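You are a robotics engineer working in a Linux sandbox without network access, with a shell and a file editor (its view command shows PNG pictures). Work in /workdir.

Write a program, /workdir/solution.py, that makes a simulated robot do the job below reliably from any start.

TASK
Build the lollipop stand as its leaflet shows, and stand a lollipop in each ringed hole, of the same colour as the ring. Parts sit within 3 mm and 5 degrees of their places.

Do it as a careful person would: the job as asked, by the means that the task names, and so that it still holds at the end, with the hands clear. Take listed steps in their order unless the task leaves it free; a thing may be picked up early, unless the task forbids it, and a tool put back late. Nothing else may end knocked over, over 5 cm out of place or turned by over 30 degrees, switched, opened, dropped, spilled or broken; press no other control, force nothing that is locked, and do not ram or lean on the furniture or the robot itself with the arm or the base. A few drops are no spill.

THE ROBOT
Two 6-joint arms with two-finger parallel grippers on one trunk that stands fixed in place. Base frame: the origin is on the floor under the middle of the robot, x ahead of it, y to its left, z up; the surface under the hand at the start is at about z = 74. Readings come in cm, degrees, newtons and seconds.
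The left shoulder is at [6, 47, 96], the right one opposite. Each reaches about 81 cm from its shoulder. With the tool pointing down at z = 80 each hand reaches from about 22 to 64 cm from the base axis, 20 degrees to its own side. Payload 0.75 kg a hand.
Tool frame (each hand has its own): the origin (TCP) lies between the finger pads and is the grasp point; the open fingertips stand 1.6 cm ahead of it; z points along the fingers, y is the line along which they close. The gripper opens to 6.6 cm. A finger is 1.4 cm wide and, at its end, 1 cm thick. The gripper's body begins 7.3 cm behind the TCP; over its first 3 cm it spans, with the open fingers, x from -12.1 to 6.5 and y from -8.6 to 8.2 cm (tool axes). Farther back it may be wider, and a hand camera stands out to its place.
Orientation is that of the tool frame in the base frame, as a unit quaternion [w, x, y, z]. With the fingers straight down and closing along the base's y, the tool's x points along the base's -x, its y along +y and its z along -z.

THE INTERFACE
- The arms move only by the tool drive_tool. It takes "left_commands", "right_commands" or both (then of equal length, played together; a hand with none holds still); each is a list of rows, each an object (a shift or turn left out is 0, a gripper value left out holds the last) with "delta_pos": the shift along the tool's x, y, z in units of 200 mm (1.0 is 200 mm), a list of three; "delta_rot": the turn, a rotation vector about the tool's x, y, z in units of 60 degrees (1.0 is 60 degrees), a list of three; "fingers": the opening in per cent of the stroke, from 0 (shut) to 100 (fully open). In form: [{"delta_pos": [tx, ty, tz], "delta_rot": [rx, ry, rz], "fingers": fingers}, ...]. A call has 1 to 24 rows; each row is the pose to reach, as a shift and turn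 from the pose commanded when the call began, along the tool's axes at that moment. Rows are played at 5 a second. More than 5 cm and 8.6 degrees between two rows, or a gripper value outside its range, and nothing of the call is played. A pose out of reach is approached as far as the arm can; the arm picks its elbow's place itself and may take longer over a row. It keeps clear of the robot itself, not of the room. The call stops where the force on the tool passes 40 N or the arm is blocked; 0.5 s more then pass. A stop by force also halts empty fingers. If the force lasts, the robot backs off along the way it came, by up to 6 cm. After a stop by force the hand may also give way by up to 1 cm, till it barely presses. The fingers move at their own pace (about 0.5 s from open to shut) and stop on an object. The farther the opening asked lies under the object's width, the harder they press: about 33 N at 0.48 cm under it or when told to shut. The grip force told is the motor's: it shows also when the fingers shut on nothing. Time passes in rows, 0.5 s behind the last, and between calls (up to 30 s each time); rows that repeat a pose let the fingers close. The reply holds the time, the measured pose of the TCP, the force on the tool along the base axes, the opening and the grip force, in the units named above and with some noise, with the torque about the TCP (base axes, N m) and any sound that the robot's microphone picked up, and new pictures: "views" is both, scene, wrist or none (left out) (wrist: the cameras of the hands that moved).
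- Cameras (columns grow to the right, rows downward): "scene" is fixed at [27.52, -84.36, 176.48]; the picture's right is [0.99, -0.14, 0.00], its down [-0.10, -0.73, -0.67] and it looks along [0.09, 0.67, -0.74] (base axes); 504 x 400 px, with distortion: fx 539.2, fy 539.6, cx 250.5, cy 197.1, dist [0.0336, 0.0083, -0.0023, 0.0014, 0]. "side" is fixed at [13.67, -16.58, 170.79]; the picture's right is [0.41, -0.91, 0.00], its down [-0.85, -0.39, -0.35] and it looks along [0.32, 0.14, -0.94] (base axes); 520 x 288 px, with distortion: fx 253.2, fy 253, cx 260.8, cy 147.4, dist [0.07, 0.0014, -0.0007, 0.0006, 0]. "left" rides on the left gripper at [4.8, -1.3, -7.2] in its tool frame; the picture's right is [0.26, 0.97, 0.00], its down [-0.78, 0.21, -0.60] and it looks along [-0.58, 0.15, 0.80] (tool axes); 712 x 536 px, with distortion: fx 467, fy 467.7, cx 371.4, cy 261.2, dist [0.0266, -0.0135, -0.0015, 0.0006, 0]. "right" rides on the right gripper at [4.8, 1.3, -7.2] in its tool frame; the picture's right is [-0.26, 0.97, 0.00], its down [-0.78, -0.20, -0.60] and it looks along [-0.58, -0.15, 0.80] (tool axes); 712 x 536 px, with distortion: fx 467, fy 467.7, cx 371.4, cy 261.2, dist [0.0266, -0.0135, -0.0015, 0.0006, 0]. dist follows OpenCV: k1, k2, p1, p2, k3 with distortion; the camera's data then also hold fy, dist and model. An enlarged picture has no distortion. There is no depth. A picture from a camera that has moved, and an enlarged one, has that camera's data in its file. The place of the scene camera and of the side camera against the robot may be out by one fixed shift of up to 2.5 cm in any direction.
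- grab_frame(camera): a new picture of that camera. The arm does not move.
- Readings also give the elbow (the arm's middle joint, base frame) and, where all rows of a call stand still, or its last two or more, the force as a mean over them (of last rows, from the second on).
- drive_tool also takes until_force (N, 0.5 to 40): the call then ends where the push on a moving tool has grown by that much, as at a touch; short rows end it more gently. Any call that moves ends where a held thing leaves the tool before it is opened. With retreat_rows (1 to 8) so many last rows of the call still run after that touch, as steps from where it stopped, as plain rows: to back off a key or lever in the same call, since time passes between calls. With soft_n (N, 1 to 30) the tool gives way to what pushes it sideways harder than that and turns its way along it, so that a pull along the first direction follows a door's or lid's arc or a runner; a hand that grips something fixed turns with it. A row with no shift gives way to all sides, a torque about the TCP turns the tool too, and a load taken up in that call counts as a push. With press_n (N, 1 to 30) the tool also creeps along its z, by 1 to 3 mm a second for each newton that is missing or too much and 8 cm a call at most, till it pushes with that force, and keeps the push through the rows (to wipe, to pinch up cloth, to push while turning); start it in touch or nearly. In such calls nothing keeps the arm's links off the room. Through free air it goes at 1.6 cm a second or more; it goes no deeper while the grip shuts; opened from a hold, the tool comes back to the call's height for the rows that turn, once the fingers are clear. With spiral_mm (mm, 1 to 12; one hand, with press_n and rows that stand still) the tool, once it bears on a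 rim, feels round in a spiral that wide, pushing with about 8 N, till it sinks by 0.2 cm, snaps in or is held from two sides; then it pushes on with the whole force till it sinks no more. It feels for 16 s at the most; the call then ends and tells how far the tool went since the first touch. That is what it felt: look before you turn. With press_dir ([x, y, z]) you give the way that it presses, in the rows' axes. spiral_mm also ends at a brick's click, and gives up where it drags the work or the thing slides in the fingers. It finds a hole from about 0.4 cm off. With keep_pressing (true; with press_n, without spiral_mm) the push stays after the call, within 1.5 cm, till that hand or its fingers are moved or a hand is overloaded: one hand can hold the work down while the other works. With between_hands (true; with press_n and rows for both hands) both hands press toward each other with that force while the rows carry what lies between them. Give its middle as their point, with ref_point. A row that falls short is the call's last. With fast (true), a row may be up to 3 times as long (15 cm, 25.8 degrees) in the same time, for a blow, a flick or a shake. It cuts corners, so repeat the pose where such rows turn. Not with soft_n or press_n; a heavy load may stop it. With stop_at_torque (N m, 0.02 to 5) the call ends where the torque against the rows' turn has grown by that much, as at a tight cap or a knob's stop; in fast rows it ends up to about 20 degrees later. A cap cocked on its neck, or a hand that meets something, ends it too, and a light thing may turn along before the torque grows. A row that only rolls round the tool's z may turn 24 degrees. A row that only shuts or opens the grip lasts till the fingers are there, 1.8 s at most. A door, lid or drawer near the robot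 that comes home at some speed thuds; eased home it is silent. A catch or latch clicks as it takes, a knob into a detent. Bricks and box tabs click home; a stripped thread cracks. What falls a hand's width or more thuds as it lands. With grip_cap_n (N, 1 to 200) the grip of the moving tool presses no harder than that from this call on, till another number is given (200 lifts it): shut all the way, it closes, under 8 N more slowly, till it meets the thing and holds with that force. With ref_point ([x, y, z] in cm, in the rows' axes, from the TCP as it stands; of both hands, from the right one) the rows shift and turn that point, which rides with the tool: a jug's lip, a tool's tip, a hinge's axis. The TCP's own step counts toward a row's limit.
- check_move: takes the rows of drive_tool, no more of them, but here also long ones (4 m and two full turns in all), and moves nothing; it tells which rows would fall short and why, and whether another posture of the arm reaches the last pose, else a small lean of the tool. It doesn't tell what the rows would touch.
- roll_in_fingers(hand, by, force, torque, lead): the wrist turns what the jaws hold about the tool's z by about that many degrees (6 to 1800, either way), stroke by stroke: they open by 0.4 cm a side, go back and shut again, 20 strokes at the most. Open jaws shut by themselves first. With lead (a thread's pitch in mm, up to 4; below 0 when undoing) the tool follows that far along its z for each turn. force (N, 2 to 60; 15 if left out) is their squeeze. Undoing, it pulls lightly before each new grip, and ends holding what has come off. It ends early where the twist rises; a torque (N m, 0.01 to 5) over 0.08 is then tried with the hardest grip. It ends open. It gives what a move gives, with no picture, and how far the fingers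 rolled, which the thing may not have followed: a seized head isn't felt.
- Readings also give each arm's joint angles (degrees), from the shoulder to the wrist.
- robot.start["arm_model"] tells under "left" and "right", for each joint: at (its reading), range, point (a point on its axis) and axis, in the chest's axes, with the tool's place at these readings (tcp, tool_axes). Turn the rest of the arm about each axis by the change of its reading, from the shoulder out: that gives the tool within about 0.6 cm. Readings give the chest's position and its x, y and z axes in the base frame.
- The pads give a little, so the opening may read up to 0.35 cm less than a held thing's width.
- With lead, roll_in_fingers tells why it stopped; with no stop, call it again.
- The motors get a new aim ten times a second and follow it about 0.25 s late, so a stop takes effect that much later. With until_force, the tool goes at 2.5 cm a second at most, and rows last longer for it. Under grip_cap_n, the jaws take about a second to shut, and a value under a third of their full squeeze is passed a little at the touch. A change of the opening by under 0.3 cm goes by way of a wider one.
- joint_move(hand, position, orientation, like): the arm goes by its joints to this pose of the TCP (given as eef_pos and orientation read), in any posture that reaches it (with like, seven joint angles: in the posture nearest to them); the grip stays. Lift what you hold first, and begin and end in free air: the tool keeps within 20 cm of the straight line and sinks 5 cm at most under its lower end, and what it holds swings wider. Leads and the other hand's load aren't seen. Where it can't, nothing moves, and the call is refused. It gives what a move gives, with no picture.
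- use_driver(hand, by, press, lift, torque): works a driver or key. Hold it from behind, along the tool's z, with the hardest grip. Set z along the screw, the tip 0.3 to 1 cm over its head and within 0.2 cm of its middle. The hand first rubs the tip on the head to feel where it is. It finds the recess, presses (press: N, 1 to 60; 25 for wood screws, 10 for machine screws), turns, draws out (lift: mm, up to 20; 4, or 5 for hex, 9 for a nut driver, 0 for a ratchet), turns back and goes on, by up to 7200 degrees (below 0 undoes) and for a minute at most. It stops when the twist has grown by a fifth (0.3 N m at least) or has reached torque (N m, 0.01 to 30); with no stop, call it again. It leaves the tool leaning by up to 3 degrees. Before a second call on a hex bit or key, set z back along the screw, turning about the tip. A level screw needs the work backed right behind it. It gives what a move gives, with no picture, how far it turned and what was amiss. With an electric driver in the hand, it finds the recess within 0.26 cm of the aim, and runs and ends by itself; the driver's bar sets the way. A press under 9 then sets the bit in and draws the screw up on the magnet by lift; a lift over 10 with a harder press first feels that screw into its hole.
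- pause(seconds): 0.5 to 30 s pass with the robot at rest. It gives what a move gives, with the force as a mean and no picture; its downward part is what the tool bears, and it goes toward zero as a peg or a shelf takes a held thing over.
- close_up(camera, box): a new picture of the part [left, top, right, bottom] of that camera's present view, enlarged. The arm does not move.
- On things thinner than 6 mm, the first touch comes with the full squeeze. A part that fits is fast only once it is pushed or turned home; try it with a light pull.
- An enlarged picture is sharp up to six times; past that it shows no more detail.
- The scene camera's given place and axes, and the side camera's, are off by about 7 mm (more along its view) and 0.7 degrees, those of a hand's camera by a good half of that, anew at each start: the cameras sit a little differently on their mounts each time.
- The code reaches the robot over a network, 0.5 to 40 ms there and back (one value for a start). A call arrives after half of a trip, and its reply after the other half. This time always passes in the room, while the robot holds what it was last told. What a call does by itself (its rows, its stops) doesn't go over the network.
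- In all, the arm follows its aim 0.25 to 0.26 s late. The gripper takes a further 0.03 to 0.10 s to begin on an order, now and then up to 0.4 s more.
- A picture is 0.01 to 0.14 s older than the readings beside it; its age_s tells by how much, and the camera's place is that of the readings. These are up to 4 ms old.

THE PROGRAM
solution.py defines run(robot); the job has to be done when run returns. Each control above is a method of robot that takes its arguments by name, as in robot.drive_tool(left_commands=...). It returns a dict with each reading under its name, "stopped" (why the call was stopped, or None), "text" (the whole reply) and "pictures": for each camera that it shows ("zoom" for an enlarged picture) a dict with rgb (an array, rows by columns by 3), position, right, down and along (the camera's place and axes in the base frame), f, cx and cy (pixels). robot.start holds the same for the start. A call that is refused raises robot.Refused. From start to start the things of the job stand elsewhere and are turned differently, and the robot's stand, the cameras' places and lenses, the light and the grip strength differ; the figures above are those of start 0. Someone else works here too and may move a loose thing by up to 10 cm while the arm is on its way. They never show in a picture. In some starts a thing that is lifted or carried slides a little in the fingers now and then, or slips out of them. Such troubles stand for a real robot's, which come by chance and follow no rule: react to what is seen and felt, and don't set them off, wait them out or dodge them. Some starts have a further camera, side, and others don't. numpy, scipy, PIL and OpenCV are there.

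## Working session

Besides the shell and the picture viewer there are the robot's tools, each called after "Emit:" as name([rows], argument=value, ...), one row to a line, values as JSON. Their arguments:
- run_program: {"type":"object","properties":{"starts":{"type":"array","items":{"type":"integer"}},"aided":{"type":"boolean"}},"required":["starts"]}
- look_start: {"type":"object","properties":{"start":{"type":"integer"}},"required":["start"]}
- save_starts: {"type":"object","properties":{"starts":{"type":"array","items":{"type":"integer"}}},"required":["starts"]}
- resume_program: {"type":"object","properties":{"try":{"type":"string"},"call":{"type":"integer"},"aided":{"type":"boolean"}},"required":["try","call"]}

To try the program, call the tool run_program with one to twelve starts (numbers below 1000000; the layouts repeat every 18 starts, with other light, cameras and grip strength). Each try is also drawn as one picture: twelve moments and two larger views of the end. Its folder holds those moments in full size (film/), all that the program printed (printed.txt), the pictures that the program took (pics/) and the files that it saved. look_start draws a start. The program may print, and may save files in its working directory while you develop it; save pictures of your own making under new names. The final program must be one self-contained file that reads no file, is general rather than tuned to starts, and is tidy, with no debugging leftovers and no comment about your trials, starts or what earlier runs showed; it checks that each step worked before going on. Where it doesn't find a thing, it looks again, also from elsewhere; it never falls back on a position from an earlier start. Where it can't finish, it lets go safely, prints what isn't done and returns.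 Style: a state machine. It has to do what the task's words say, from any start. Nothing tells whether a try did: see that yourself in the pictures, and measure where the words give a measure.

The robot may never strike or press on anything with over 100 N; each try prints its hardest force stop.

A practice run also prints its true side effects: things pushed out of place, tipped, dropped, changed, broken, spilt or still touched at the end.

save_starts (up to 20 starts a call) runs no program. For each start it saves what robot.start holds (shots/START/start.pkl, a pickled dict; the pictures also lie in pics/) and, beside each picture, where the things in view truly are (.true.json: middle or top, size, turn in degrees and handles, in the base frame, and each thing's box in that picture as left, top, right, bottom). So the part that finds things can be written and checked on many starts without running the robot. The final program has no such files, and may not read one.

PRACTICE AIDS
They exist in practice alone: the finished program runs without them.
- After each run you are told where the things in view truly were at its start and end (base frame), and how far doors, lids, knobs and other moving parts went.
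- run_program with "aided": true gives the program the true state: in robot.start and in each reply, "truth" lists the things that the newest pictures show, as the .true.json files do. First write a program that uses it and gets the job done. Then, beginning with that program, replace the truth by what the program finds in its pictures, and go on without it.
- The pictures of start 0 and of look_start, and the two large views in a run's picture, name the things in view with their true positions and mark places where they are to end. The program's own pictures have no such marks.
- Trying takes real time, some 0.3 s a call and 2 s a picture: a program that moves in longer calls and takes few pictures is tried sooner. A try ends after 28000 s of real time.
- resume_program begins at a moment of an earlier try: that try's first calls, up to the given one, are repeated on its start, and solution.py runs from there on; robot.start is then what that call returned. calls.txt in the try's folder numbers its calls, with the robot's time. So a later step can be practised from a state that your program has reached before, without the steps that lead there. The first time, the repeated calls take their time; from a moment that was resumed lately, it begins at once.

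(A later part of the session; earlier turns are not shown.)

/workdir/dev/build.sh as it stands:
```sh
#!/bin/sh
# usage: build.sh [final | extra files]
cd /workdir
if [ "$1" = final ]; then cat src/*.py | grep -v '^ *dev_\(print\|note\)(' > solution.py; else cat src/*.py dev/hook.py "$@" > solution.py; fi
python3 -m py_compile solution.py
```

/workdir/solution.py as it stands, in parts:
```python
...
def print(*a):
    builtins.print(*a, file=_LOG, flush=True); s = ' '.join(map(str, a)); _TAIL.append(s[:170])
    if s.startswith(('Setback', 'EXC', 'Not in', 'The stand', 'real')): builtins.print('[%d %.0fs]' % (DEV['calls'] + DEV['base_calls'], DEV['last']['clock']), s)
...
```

Emit:
run_program(starts=[289,290,291,292,293,294,295,296,297,298])

```text
start 289: the program ran to its end; ended at 773 s after 316 calls; force stops 0; side effects: none; picture: runs/070_start289/film.png
truly, at the start (base frame, cm): stand post middle [36.7, -20.5, 79.5], turned -76.0 degrees; stand post middle [38.4, -27.3, 79.5], turned -76.0 degrees; stand shelf middle [35.2, -0.7, 74.9], turned -89.0 degrees; lollipop sign middle [46.5, -21.7, 80.7], turned -76.0 degrees; purple lollipop middle [57.9, -11.2, 74.9], turned -27.0 degrees; blue lollipop middle [38.0, 32.1, 74.9], turned -123.0 degrees; pink lollipop middle [49.8, 33.7, 74.9], turned -108.0 degrees; red lollipop middle [64.0, 30.8, 74.9], turned -22.0 degrees; yellow lollipop middle [55.3, 13.6, 74.9], turned 75.0 degrees; green lollipop middle [32.4, 14.5, 74.9], turned -135.0 degrees; orange lollipop middle [32.8, 22.9, 76.0], turned -88.0 degrees; brown lollipop middle [43.4, 19.7, 78.8], turned -129.0 degrees; lollipop holder middle [46.8, 23.0, 75.0], turned -90.0 degrees; stand base middle [46.8, 1.5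, 75.3], turned -90.0 degrees; parts holder middle [41.9, -22.8, 75.0], turned -76.0 degrees; folded orange t-shirt middle [47.0, 49.5, 77.1], turned -89.0 degrees
truly, at the end (base frame, cm): stand post middle [50.3, 10.1, 80.1], turned 8.0 degrees; stand post middle [50.3, -7.1, 80.1], turned -145.0 degrees; stand shelf middle [50.3, 1.5, 84.5], turned -90.0 degrees; lollipop sign middle [51.7, 1.5, 90.1], turned -90.0 degrees; purple lollipop middle [49.3, 6.5, 88.4], turned 101.0 degrees; blue lollipop middle [49.2, 1.7, 88.4], turned 86.0 degrees; pink lollipop middle [49.5, -3.9, 88.4], turned 78.0 degrees; red lollipop middle [43.1, 9.0, 79.2], turned -51.0 degrees; yellow lollipop middle [43.3, 4.1, 79.2], turned 58.0 degrees; green lollipop middle [43.2, -1.1, 79.2], turned 58.0 degrees; orange lollipop middle [43.2, -5.8, 79.2], turned -119.0 degrees; green toffee middle [37.1, -48.1, 75.2], turned 77.0 degrees; folded orange t-shirt middle [47.0, 49.5, 77.1], turned -89.0 degrees; green toffee middle [38.5, -53.1, 75.2], turned -106.0 degrees; purple toffee middle [36.5, -57.7, 75.2], turned 168.0 degrees; purple toffee middle [37.0, -43.0, 75.2], turned 172.0 degrees
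[316 773s] The stand is built and filled.
filled 11
[316 773s] real 784 s, cpu 49 s

start 290: the program ran to its end; ended at 885 s after 356 calls; force stops 0; side effects: none; picture: runs/070_start290/film.png
truly, at the start (base frame, cm): stand post middle [48.7, -29.6, 79.5], turned -94.0 degrees; stand post middle [48.1, -36.5, 79.5], turned -94.0 degrees; stand shelf middle [34.3, -15.3, 74.9], turned 89.0 degrees; lollipop sign middle [57.6, -33.8, 80.7], turned -94.0 degrees; purple lollipop middle [28.7, 18.9, 74.7], turned 70.0 degrees; blue lollipop middle [46.6, 23.1, 74.9], turned -115.0 degrees; pink lollipop middle [60.7, 13.5, 74.9], turned 175.0 degrees; red lollipop middle [65.6, 23.5, 74.9], turned 12.0 degrees; yellow lollipop middle [33.5, 24.5, 74.9], turned 87.0 degrees; green lollipop middle [59.5, -2.8, 74.9], turned -148.0 degrees; orange lollipop middle [30.8, 5.9, 74.9], turned 178.0 degrees; brown lollipop middle [43.4, 9.7, 78.8], turned -129.0 degrees; lollipop holder middle [46.8, 13.0, 75.0], turned -90.0 degrees; stand base middle [46.8, -8.5, 75.3], turned -90.0 degrees; folded orange t-shirt middle [47.0, 39.5, 77.1], turned -89.0 degrees; folded orange t-shirt middle [47.3, 39.9, 75.0], turned -91.0 degrees
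truly, at the end (base frame, cm): stand post middle [50.3, -17.1, 80.1], turned -55.0 degrees; stand post middle [50.3, 0.1, 80.1], turned -12.0 degrees; stand shelf middle [50.3, -8.5, 84.5], turned -90.0 degrees; lollipop sign middle [51.6, -8.6, 90.1], turned -90.0 degrees; purple lollipop middle [49.2, -3.5, 88.4], turned 100.0 degrees; blue lollipop middle [49.8, -8.8, 88.4], turned 85.0 degrees; pink lollipop middle [49.8, -13.3, 88.4], turned 125.0 degrees; red lollipop middle [43.3, -1.0, 79.2], turned 89.0 degrees; yellow lollipop middle [43.0, -6.1, 79.2], turned 43.0 degrees; green lollipop middle [43.3, -11.1, 79.2], turned 60.0 degrees; orange lollipop middle [43.3, -16.0, 79.2], turned 51.0 degrees; purple toffee middle [37.0, -53.0, 75.2], turned 172.0 degrees; green toffee middle [38.5, -47.5, 75.2], turned -89.0 degrees; green toffee middle [37.1, -58.1, 75.2], turned 77.0 degrees; folded orange t-shirt middle [47.0, 39.5, 77.1], turned -89.0 degrees; green toffee middle [44.5, -53.7, 75.2], turned -96.0 degrees
[356 885s] The stand is built and filled.
filled 11
[356 885s] real 890 s, cpu 66 s

start 291: the program ran to its end; ended at 879 s after 356 calls; force stops 0; side effects: none; picture: runs/070_start291/film.png
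truly, at the start (base frame, cm): stand post middle [44.5, -22.8, 79.5], turned -105.0 degrees; stand post middle [42.7, -29.5, 79.5], turned -105.0 degrees; stand shelf middle [29.3, -3.5, 74.9], turned -90.0 degrees; lollipop sign middle [52.5, -28.5, 80.7], turned -105.0 degrees; purple lollipop middle [51.9, 8.7, 74.9], turned -78.0 degrees; blue lollipop middle [28.5, 11.7, 74.9], turned 60.0 degrees; pink lollipop middle [47.4, 25.9, 74.9], turned 111.0 degrees; red lollipop middle [38.4, 21.3, 78.8], turned -176.0 degrees; yellow lollipop middle [37.9, 26.6, 74.9], turned -96.0 degrees; green lollipop middle [54.3, 0.6, 74.9], turned -53.0 degrees; orange lollipop middle [30.3, -22.4, 74.9], turned 117.0 degrees; parts holder middle [47.9, -27.3, 75.0], turned -105.0 degrees; brown lollipop middle [38.4, 14.7, 78.8], turned -129.0 degrees; stand base middle [41.8, -3.5, 75.3], turned -90.0 degrees; lollipop holder middle [41.8, 18.0, 75.0], turned -90.0 degrees; green toffee middle [33.5, -42.5, 75.2], turned -89.0 degrees
truly, at the end (base frame, cm): stand post middle [45.3, -12.1, 80.1], turned 119.0 degrees; stand post middle [45.3, 5.1, 80.1], turned -15.0 degrees; stand shelf middle [45.3, -3.5, 84.5], turned -90.0 degrees; lollipop sign middle [46.6, -3.5, 90.1], turned -90.0 degrees; purple lollipop middle [44.2, 1.8, 88.4], turned -163.0 degrees; blue lollipop middle [44.6, -3.8, 88.4], turned 87.0 degrees; pink lollipop middle [44.8, -8.2, 88.4], turned 83.0 degrees; red lollipop middle [38.3, 3.9, 79.2], turned -166.0 degrees; yellow lollipop middle [38.0, -0.9, 79.2], turned 53.0 degrees; green lollipop middle [38.2, -6.0, 79.2], turned 52.0 degrees; orange lollipop middle [38.3, -11.0, 79.2], turned 47.0 degrees; folded orange t-shirt middle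 [42.0, 44.5, 77.1], turned -89.0 degrees; green toffee middle [39.5, -48.7, 75.2], turned -96.0 degrees; purple toffee middle [39.9, -53.9, 75.2], turned 134.0 degrees; purple toffee middle [32.0, -48.0, 75.2], turned 172.0 degrees; green toffee middle [32.1, -53.1, 75.2], turned 77.0 degrees
[356 879s] The stand is built and filled.
filled 11
[356 879s] real 865 s, cpu 50 s

start 292: the program ran to its end; ended at 832 s after 337 calls; force stops 0; side effects: none; picture: runs/070_start292/film.png
truly, at the start (base frame, cm): stand post middle [36.5, -21.8, 79.5], turned -114.0 degrees; stand post middle [33.6, -28.2, 79.5], turned -114.0 degrees; stand shelf middle [28.8, -5.0, 74.9], turned -99.0 degrees; lollipop sign middle [43.5, -28.8, 80.7], turned -114.0 degrees; purple lollipop middle [56.8, 26.5, 74.9], turned 39.0 degrees; blue lollipop middle [34.9, 27.2, 74.9], turned -75.0 degrees; pink lollipop middle [44.2, 10.7, 76.0], turned 150.0 degrees; red lollipop middle [48.9, 27.3, 74.9], turned -122.0 degrees; yellow lollipop middle [32.0, 21.4, 78.8], turned -99.0 degrees; green lollipop middle [53.4, -12.6, 74.9], turned 30.0 degrees; orange lollipop middle [54.5, 8.9, 74.9], turned -40.0 degrees; brown lollipop middle [38.4, 14.7, 78.8], turned -129.0 degrees; stand base middle [41.8, -3.5, 75.3], turned -90.0 degrees; lollipop holder middle [41.8, 18.0, 75.0], turned -90.0 degrees; parts holder middle [39.2, -26.8, 75.0], turned -114.0 degrees; folded orange t-shirt middle [42.0, 44.5, 77.1], turned -89.0 degrees
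truly, at the end (base frame, cm): stand post middle [45.3, -12.1, 80.1], turned -143.0 degrees; stand post middle [45.3, 5.1, 80.1], turned 25.0 degrees; stand shelf middle [45.3, -3.5, 84.5], turned -90.0 degrees; lollipop sign middle [46.6, -3.5, 90.1], turned -90.0 degrees; purple lollipop middle [44.1, 1.5, 88.4], turned 92.0 degrees; blue lollipop middle [44.2, -3.7, 88.4], turned 91.0 degrees; pink lollipop middle [44.5, -8.1, 88.4], turned 118.0 degrees; red lollipop middle [38.2, 4.1, 79.2], turned 59.0 degrees; yellow lollipop middle [38.1, -1.0, 79.2], turned -70.0 degrees; green lollipop middle [38.2, -5.9, 79.2], turned 59.0 degrees; orange lollipop middle [38.3, -11.0, 79.2], turned 51.0 degrees; folded orange t-shirt middle [42.0, 44.5, 77.1], turned -89.0 degrees; green toffee middle [39.5, -48.7, 75.2], turned -96.0 degrees; purple toffee middle [39.9, -53.9, 75.2], turned 134.0 degrees; low sweet bin middle [40.8, -56.0, 76.5], turned -90.0 degrees; green toffee middle [33.5, -58.1, 75.2], turned -106.0 degrees
[337 832s] The stand is built and filled.
filled 11
[337 832s] real 777 s, cpu 49 s

start 293: the program ran to its end; ended at 926 s after 371 calls; force stops 0; side effects: none; picture: runs/070_start293/film.png
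truly, at the start (base frame, cm): stand post middle [38.3, -19.1, 79.5], turned -95.0 degrees; stand post middle [37.6, -26.1, 79.5], turned -95.0 degrees; stand shelf middle [35.0, 1.1, 74.9], turned -99.0 degrees; lollipop sign middle [47.1, -23.5, 80.7], turned -95.0 degrees; purple lollipop middle [50.8, 16.2, 74.9], turned 81.0 degrees; blue lollipop middle [30.7, 31.0, 74.9], turned -133.0 degrees; pink lollipop middle [53.9, 30.9, 74.9], turned -106.0 degrees; red lollipop middle [63.8, 30.6, 74.9], turned 79.0 degrees; yellow lollipop middle [59.7, 8.2, 74.9], turned -172.0 degrees; green lollipop middle [57.4, -0.8, 74.9], turned -146.0 degrees; orange lollipop middle [42.8, 32.1, 74.9], turned -126.0 degrees; brown lollipop middle [43.4, 19.7, 78.8], turned -129.0 degrees; lollipop holder middle [46.8, 23.0, 75.0], turned -90.0 degrees; folded orange t-shirt middle [47.0, 49.5, 77.1], turned -89.0 degrees; folded orange t-shirt middle [47.3, 49.9, 75.0], turned -91.0 degrees; stand base middle [46.8, 1.5, 75.3], turned -90.0 degrees
truly, at the end (base frame, cm): stand post middle [50.3, 10.1, 80.1], turned 17.0 degrees; stand post middle [50.3, -7.1, 80.1], turned -154.0 degrees; stand shelf middle [50.3, 1.5, 84.5], turned -90.0 degrees; lollipop sign middle [51.6, 1.5, 90.1], turned -90.0 degrees; purple lollipop middle [49.1, 6.6, 88.4], turned 141.0 degrees; blue lollipop middle [49.6, 1.8, 88.4], turned 93.0 degrees; pink lollipop middle [49.6, -3.2, 88.4], turned 81.0 degrees; red lollipop middle [43.2, 9.2, 79.2], turned 92.0 degrees; yellow lollipop middle [43.3, 3.9, 79.2], turned 76.0 degrees; green lollipop middle [43.2, -1.0, 79.2], turned 72.0 degrees; orange lollipop middle [43.3, -6.0, 79.2], turned 40.0 degrees; green toffee middle [38.5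, -53.1, 75.2], turned -106.0 degrees; folded orange t-shirt middle [47.0, 49.5, 77.1], turned -89.0 degrees; green toffee middle [37.1, -48.1, 75.2], turned 77.0 degrees; purple toffee middle [36.5, -57.7, 75.2], turned 168.0 degrees; purple toffee middle [44.9, -48.9, 75.2], turned 134.0 degrees
[371 926s] The stand is built and filled.
filled 11
[371 926s] real 948 s, cpu 89 s

start 294: the program ran to its end; ended at 906 s after 365 calls; force stops 0; side effects: none; picture: runs/070_start294/film.png
truly, at the start (base frame, cm): stand post middle [37.5, -21.8, 79.5], turned -68.0 degrees; stand post middle [40.1, -28.3, 79.5], turned -68.0 degrees; stand shelf middle [36.1, 2.7, 74.9], turned -94.0 degrees; lollipop sign middle [47.4, -21.6, 80.7], turned -68.0 degrees; purple lollipop middle [55.0, 32.7, 74.9], turned 165.0 degrees; blue lollipop middle [36.2, 34.6, 74.9], turned -96.0 degrees; pink lollipop middle [60.1, 14.7, 75.3], turned -57.0 degrees; red lollipop middle [57.9, 0.8, 74.9], turned 97.0 degrees; yellow lollipop middle [46.3, 33.2, 74.9], turned 58.0 degrees; green lollipop middle [65.7, 31.7, 74.9], turned -125.0 degrees; orange lollipop middle [30.6, 28.1, 74.9], turned -32.0 degrees; stand base middle [46.8, 1.5, 75.3], turned -90.0 degrees; brown lollipop middle [43.4, 19.7, 78.8], turned -129.0 degrees; parts holder middle [43.0, -23.4, 75.0], turned -68.0 degrees; lollipop holder middle [46.8, 23.0, 75.0], turned -90.0 degrees; folded orange t-shirt middle [47.0, 49.5, 77.1], turned -89.0 degrees
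truly, at the end (base frame, cm): stand post middle [50.3, 10.1, 80.1], turned 41.0 degrees; stand post middle [50.3, -7.1, 80.1], turned -117.0 degrees; stand shelf middle [50.3, 1.5, 84.5], turned -90.0 degrees; lollipop sign middle [51.5, 1.6, 90.1], turned -90.0 degrees; purple lollipop middle [49.7, 6.5, 88.4], turned 129.0 degrees; blue lollipop middle [49.1, 1.5, 88.4], turned 88.0 degrees; pink lollipop middle [49.7, -3.7, 88.4], turned 79.0 degrees; red lollipop middle [43.1, 8.9, 79.2], turned 22.0 degrees; yellow lollipop middle [43.3, 3.8, 79.2], turned 76.0 degrees; green lollipop middle [43.3, -1.2, 79.2], turned 57.0 degrees; orange lollipop middle [43.2, -6.0, 79.2], turned 60.0 degrees; folded orange t-shirt middle [47.0, 49.5, 77.1], turned -89.0 degrees; low sweet bin middle [45.8, -51.0, 76.5], turned -90.0 degrees; green toffee middle [46.8, -53.8, 75.2], turned 93.0 degrees; green toffee middle [45.6, -57.4, 75.2], turned -87.0 degrees; folded orange t-shirt middle [47.3, 49.9, 75.0], turned -91.0 degrees
[365 906s] The stand is built and filled.
filled 11
[365 906s] real 898 s, cpu 68 s

start 295: the program ran to its end; ended at 758 s after 305 calls; force stops 0; side effects: none; picture: runs/070_start295/film.png
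truly, at the start (base frame, cm): stand post middle [48.4, -19.7, 79.5], turned -95.0 degrees; stand post middle [47.8, -26.7, 79.5], turned -95.0 degrees; stand shelf middle [33.9, -14.3, 74.9], turned 107.0 degrees; lollipop sign middle [57.3, -24.0, 80.7], turned -95.0 degrees; purple lollipop middle [67.3, 34.2, 74.9], turned 94.0 degrees; blue lollipop middle [32.8, 33.9, 74.9], turned -38.0 degrees; pink lollipop middle [33.8, 9.8, 74.9], turned -63.0 degrees; red lollipop middle [32.6, 22.4, 74.9], turned -152.0 degrees; yellow lollipop middle [43.3, 34.2, 74.9], turned 94.0 degrees; green lollipop middle [59.5, -8.5, 74.9], turned -142.0 degrees; orange lollipop middle [60.8, 32.6, 74.9], turned -70.0 degrees; brown lollipop middle [43.4, 19.7, 78.8], turned -129.0 degrees; lollipop holder middle [46.8, 23.0, 75.0], turned -90.0 degrees; stand base middle [46.8, 1.5, 75.3], turned -90.0 degrees; folded orange t-shirt middle [47.0, 49.5, 77.1], turned -89.0 degrees; folded orange t-shirt middle [47.3, 50.0, 75.0], turned -91.0 degrees
truly, at the end (base frame, cm): stand post middle [50.3, -7.0, 80.1], turned -125.0 degrees; stand post middle [50.3, 10.1, 80.1], turned -67.0 degrees; stand shelf middle [50.3, 1.5, 84.5], turned -90.0 degrees; lollipop sign middle [52.0, 1.6, 90.1], turned -90.0 degrees; purple lollipop middle [49.2, 6.6, 88.4], turned -162.0 degrees; blue lollipop middle [49.2, 1.6, 88.4], turned 84.0 degrees; pink lollipop middle [49.7, -3.2, 88.4], turned 73.0 degrees; red lollipop middle [43.3, 9.1, 79.2], turned 91.0 degrees; yellow lollipop middle [43.0, 4.2, 79.2], turned 71.0 degrees; green lollipop middle [43.3, -1.0, 79.2], turned 92.0 degrees; orange lollipop middle [43.1, -6.2, 79.2], turned 159.0 degrees; folded orange t-shirt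 middle [47.0, 49.5, 77.1], turned -89.0 degrees; green toffee middle [37.1, -48.1, 75.2], turned 77.0 degrees; green toffee middle [38.5, -53.1, 75.2], turned -106.0 degrees; purple toffee middle [36.5, -57.7, 75.2], turned 168.0 degrees; purple toffee middle [37.0, -43.0, 75.2], turned 172.0 degrees
[305 758s] The stand is built and filled.
filled 11
[305 758s] real 758 s, cpu 47 s

start 296: the program ran to its end; ended at 817 s after 328 calls; force stops 0; side effects: none; picture: runs/070_start296/film.png
truly, at the start (base frame, cm): stand post middle [36.4, -28.6, 79.5], turned -89.0 degrees; stand post middle [36.6, -35.6, 79.5], turned -89.0 degrees; stand shelf middle [33.6, -5.4, 74.9], turned -93.0 degrees; lollipop sign middle [45.7, -31.9, 80.7], turned -89.0 degrees; purple lollipop middle [55.1, -27.9, 74.9], turned -127.0 degrees; blue lollipop middle [62.8, 19.3, 74.9], turned 166.0 degrees; pink lollipop middle [58.3, 1.0, 74.9], turned -14.0 degrees; red lollipop middle [33.0, 16.2, 74.9], turned -28.0 degrees; yellow lollipop middle [32.7, 24.1, 74.9], turned 141.0 degrees; green lollipop middle [39.2, 23.8, 74.9], turned 121.0 degrees; orange lollipop middle [56.0, 26.2, 74.9], turned -5.0 degrees; stand base middle [46.8, -8.5, 75.3], turned -90.0 degrees; parts holder middle [41.0, -32.0, 75.0], turned -89.0 degrees; brown lollipop middle [43.4, 9.7, 78.8], turned -129.0 degrees; lollipop holder middle [46.8, 13.0, 75.0], turned -90.0 degrees; lollipop leaflet middle [73.2, -8.5, 87.3], turned -90.0 degrees
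truly, at the end (base frame, cm): stand post middle [50.3, 0.1, 80.1], turned 60.0 degrees; stand post middle [50.3, -17.1, 80.1], turned 62.0 degrees; stand shelf middle [50.3, -8.5, 84.5], turned -90.0 degrees; lollipop sign middle [51.9, -8.5, 90.1], turned -90.0 degrees; purple lollipop middle [49.1, -3.6, 88.4], turned 91.0 degrees; blue lollipop middle [49.7, -8.8, 88.4], turned 88.0 degrees; pink lollipop middle [49.7, -13.2, 88.4], turned 76.0 degrees; red lollipop middle [43.0, -1.2, 79.2], turned 80.0 degrees; yellow lollipop middle [43.2, -5.9, 79.2], turned 63.0 degrees; green lollipop middle [43.2, -11.1, 79.2], turned 57.0 degrees; orange lollipop middle [42.9, -16.0, 79.2], turned 56.0 degrees; folded orange t-shirt middle [47.0, 39.5, 77.1], turned -89.0 degrees; purple toffee middle [44.9, -58.9, 75.2], turned 134.0 degrees; green toffee middle [38.5, -63.1, 75.2], turned -106.0 degrees; folded orange t-shirt middle [47.3, 39.9, 75.0], turned -91.0 degrees; low sweet bin middle [45.8, -61.0, 76.5], turned -90.0 degrees
[328 817s] The stand is built and filled.
filled 11
[328 817s] real 803 s, cpu 51 s

start 297: the program ran to its end; ended at 926 s after 377 calls; force stops 0; side effects: none; picture: runs/070_start297/film.png
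truly, at the start (base frame, cm): stand post middle [30.0, -20.0, 79.5], turned -99.0 degrees; stand post middle [28.9, -26.9, 79.5], turned -99.0 degrees; stand shelf middle [30.4, -3.3, 74.9], turned -93.0 degrees; lollipop sign middle [38.6, -24.9, 80.7], turned -99.0 degrees; purple lollipop middle [55.2, 16.6, 74.9], turned 169.0 degrees; blue lollipop middle [30.9, 15.8, 74.9], turned 88.0 degrees; pink lollipop middle [53.6, 6.5, 74.9], turned -20.0 degrees; red lollipop middle [53.2, -3.2, 74.9], turned -130.0 degrees; yellow lollipop middle [59.4, 33.1, 74.9], turned 67.0 degrees; green lollipop middle [51.2, 10.2, 74.9], turned 154.0 degrees; orange lollipop middle [39.5, 36.4, 74.9], turned -91.0 degrees; brown lollipop middle [38.4, 19.7, 78.8], turned -129.0 degrees; lollipop holder middle [41.8, 23.0, 75.0], turned -90.0 degrees; stand base middle [41.8, 1.5, 75.3], turned -90.0 degrees; parts holder middle [33.9, -24.1, 75.0], turned -99.0 degrees; folded orange t-shirt middle [42.0, 49.5, 77.1], turned -89.0 degrees
truly, at the end (base frame, cm): stand post middle [45.3, 10.1, 80.1], turned 39.0 degrees; stand post middle [45.3, -7.1, 80.1], turned 11.0 degrees; stand shelf middle [45.3, 1.5, 84.5], turned -90.0 degrees; lollipop sign middle [47.0, 1.6, 90.1], turned -90.0 degrees; purple lollipop middle [44.2, 6.4, 88.4], turned 88.0 degrees; blue lollipop middle [44.2, 1.6, 88.4], turned 92.0 degrees; pink lollipop middle [44.8, -3.3, 88.4], turned 88.0 degrees; red lollipop middle [38.2, 9.1, 79.2], turned 57.0 degrees; yellow lollipop middle [37.9, 4.2, 79.2], turned 48.0 degrees; green lollipop middle [38.1, -0.9, 79.2], turned 49.0 degrees; orange lollipop middle [38.3, -6.1, 79.2], turned -92.0 degrees; folded orange t-shirt middle [42.0,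 49.5, 77.1], turned -89.0 degrees; green toffee middle [33.5, -53.1, 75.2], turned -106.0 degrees; purple toffee middle [39.9, -48.9, 75.2], turned 134.0 degrees; folded orange t-shirt middle [42.3, 49.9, 75.0], turned -91.0 degrees; green toffee middle [41.8, -53.8, 75.2], turned 93.0 degrees
[377 926s] The stand is built and filled.
filled 11
[377 926s] real 891 s, cpu 56 s

start 298: the program ran to its end; ended at 832 s after 341 calls; force stops 0; side effects: none; picture: runs/070_start298/film.png
truly, at the start (base frame, cm): stand post middle [51.8, -26.4, 79.5], turned -83.0 degrees; stand post middle [52.7, -33.4, 79.5], turned -83.0 degrees; stand shelf middle [38.6, -15.1, 74.9], turned 87.0 degrees; lollipop sign middle [61.4, -28.7, 80.7], turned -83.0 degrees; purple lollipop middle [65.0, 23.6, 74.9], turned -130.0 degrees; blue lollipop middle [36.9, 23.6, 74.9], turned -27.0 degrees; pink lollipop middle [42.5, 9.5, 74.9], turned -72.0 degrees; red lollipop middle [50.3, 29.2, 74.9], turned 158.0 degrees; yellow lollipop middle [63.0, -14.5, 74.9], turned -120.0 degrees; green lollipop middle [41.6, 4.8, 74.9], turned -13.0 degrees; orange lollipop middle [62.1, 29.9, 74.9], turned -96.0 degrees; brown lollipop middle [48.4, 14.7, 78.8], turned -129.0 degrees; green toffee middle [42.3, -69.0, 75.2], turned 99.0 degrees; purple toffee middle [41.5, -62.7, 75.2], turned 168.0 degrees; green toffee middle [43.5, -58.1, 75.2], turned -106.0 degrees; purple toffee middle [50.3, -67.7, 75.2], turned -83.0 degrees
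truly, at the end (base frame, cm): stand post middle [55.3, 5.1, 80.1], turned -44.0 degrees; stand post middle [55.3, -12.1, 80.1], turned -81.0 degrees; stand shelf middle [55.3, -3.4, 84.5], turned -90.0 degrees; lollipop sign middle [56.7, -3.4, 90.1], turned -90.0 degrees; purple lollipop middle [54.2, 1.4, 88.4], turned 89.0 degrees; blue lollipop middle [54.4, -3.1, 88.4], turned 76.0 degrees; pink lollipop middle [54.8, -8.7, 88.4], turned 73.0 degrees; red lollipop middle [48.1, 4.0, 79.2], turned 60.0 degrees; yellow lollipop middle [48.3, -1.1, 79.2], turned 91.0 degrees; green lollipop middle [48.2, -5.9, 79.2], turned 94.0 degrees; orange lollipop middle [48.0, -10.8, 79.2], turned 61.0 degrees; green toffee middle [42.1, -53.1, 75.2], turned 77.0 degrees; purple toffee middle [42.0, -48.0, 75.2], turned 172.0 degrees; green toffee middle [43.5, -58.1, 75.2], turned -106.0 degrees; folded orange t-shirt middle [52.0, 44.5, 77.1], turned -89.0 degrees; green toffee middle [43.5, -42.5, 75.2], turned -89.0 degrees
[341 832s] The stand is built and filled.
filled 11
[341 832s] real 783 s, cpu 47 s
```

```bash
cd /workdir; dev/build.sh final; cmp solution.py dev/final_068.py && echo same; python3 - <<'E'
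import ast,re,collections
src=open('/workdir/solution.py').read(); t=ast.parse(src)
words=collections.Counter(re.findall(r'[A-Za-z_]\w*',src))
names=set()
for n in ast.walk(t):
    if isinstance(n,(ast.FunctionDef,ast.ClassDef)): names.add(n.name)
    elif isinstance(n,ast.Name) and isinstance(n.ctx,ast.Store): names.add(n.id)
    elif isinstance(n,ast.Attribute) and isinstance(n.ctx,ast.Store): names.add(n.attr)
    elif isinstance(n,ast.alias): names.add((n.asname or n.name).split('.')[0])
    elif isinstance(n,ast.arg): names.add(n.arg)
print('used once:',[n for n in sorted(names) if words[n]<2])
# unused locals
for f in ast.walk(t):
    if isinstance(f,ast.FunctionDef):
        st={n.id for n in ast.walk(f) if isinstance(n,ast.Name) and isinstance(n.ctx,ast.Store)}|{a.arg for a in f.args.args}
        ld={n.id for n in ast.walk(f) if isinstance(n,ast.Name) and isinstance(n.ctx,ast.Load)}
        u=st-ld-{'_','self'}
        if u: print(f.name,f.lineno,u)
E
grep -n "#" solution.py | cut -c1-150; grep -n "open(\|print(" solution.py
```

```text
same
used once: ['run']
outline 683 {'eye'}
skew 733 {'hold'}
22:# ---------------------------------------------------------------- geometry
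140:# ---------------------------------------------------------------- kinematics
188:# ---------------------------------------------------------------- keeping clear
259:# ---------------------------------------------------------------- pictures
261:# hue, hue tolerance, and least and most saturation of each colour
394:# ---------------------------------------------------------------- fitting outlines to pictures
527:# ---------------------------------------------------------------- the parts
532:PAD = 0.65  # how far the middle of the finger pads lies ahead of the tool's origin
568:    points: list  # where the pads may take it
572:    skew: float = 3.5  # how far the closing line may be from square
573:    depth: float = PAD  # how far ahead of the tool's origin the point lies
574:    banks: tuple = (0,)  # how the closing line may slope
576:    across: tuple = (1, 0, 0)  # the closing line on a part with flat faces
577:    dip: float = 0.0  # how far the fingers then go on, to bear on what lies before them
587:# the fingers that nudge a part: shut beside it, shut and bearing on it, or open about a lollipop's head
599:    pushes = ((1, 0), (2, 1.5), (5, 2))  # downward and wiggling forces with which it is coaxed home
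600:    ends = ()  # where it may be pushed
772:    pivot = shift(z=depth / 2 - tab)  # about which it rocks in a slot
915:# ---------------------------------------------------------------- an arm
918:FREE_PACE, CARRYING_PACE = (4.2, 7.5), (2.0, 6.0)  # the tool's shift and turn in a row
920:# joint travel that surely gets a joint through its friction, and how far a moving joint trails its command
923:# how far each joint gives way, in degrees for a newton metre, and the weights it bears at elbow, wrist and tool
926:# how far the joints' zeros, the arm's mounting and the camera's mounting may be out
976:    # -- what it can reach
1030:    # -- moving
1204:# ---------------------------------------------------------------- finding things
1508:# ---------------------------------------------------------------- planning
1512:DETOUR, NUDGE = 5.0, 4.0  # the costs of laying a part down on the way, and of pushing it aside
1513:MOST_NUDGES = 3  # for a lollipop, before the stand is built
1514:MEETING = (42, 0, TABLE + 34)  # where one hand may pass a part to the other
1917:# ---------------------------------------------------------------- the job
1920:SLIDING = (0, 0, 1), (0.3, 0.3, 0)  # how far the stand may have turned and slid on the table
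1971:    # -- getting about and looking
2059:    # -- states: getting to know the table
2119:    # -- states: moving one part
2414:    # -- states: putting things right, and ending
1964:                print(f'Setback: {setback}.')
2487:        print('Not in place: ' + ', '.join(empty) + '.' if empty else 'The stand is built and filled.')
2489:            print(f'The sign still leans by {abs(self.leans[-1]):.0f} degrees.')
```

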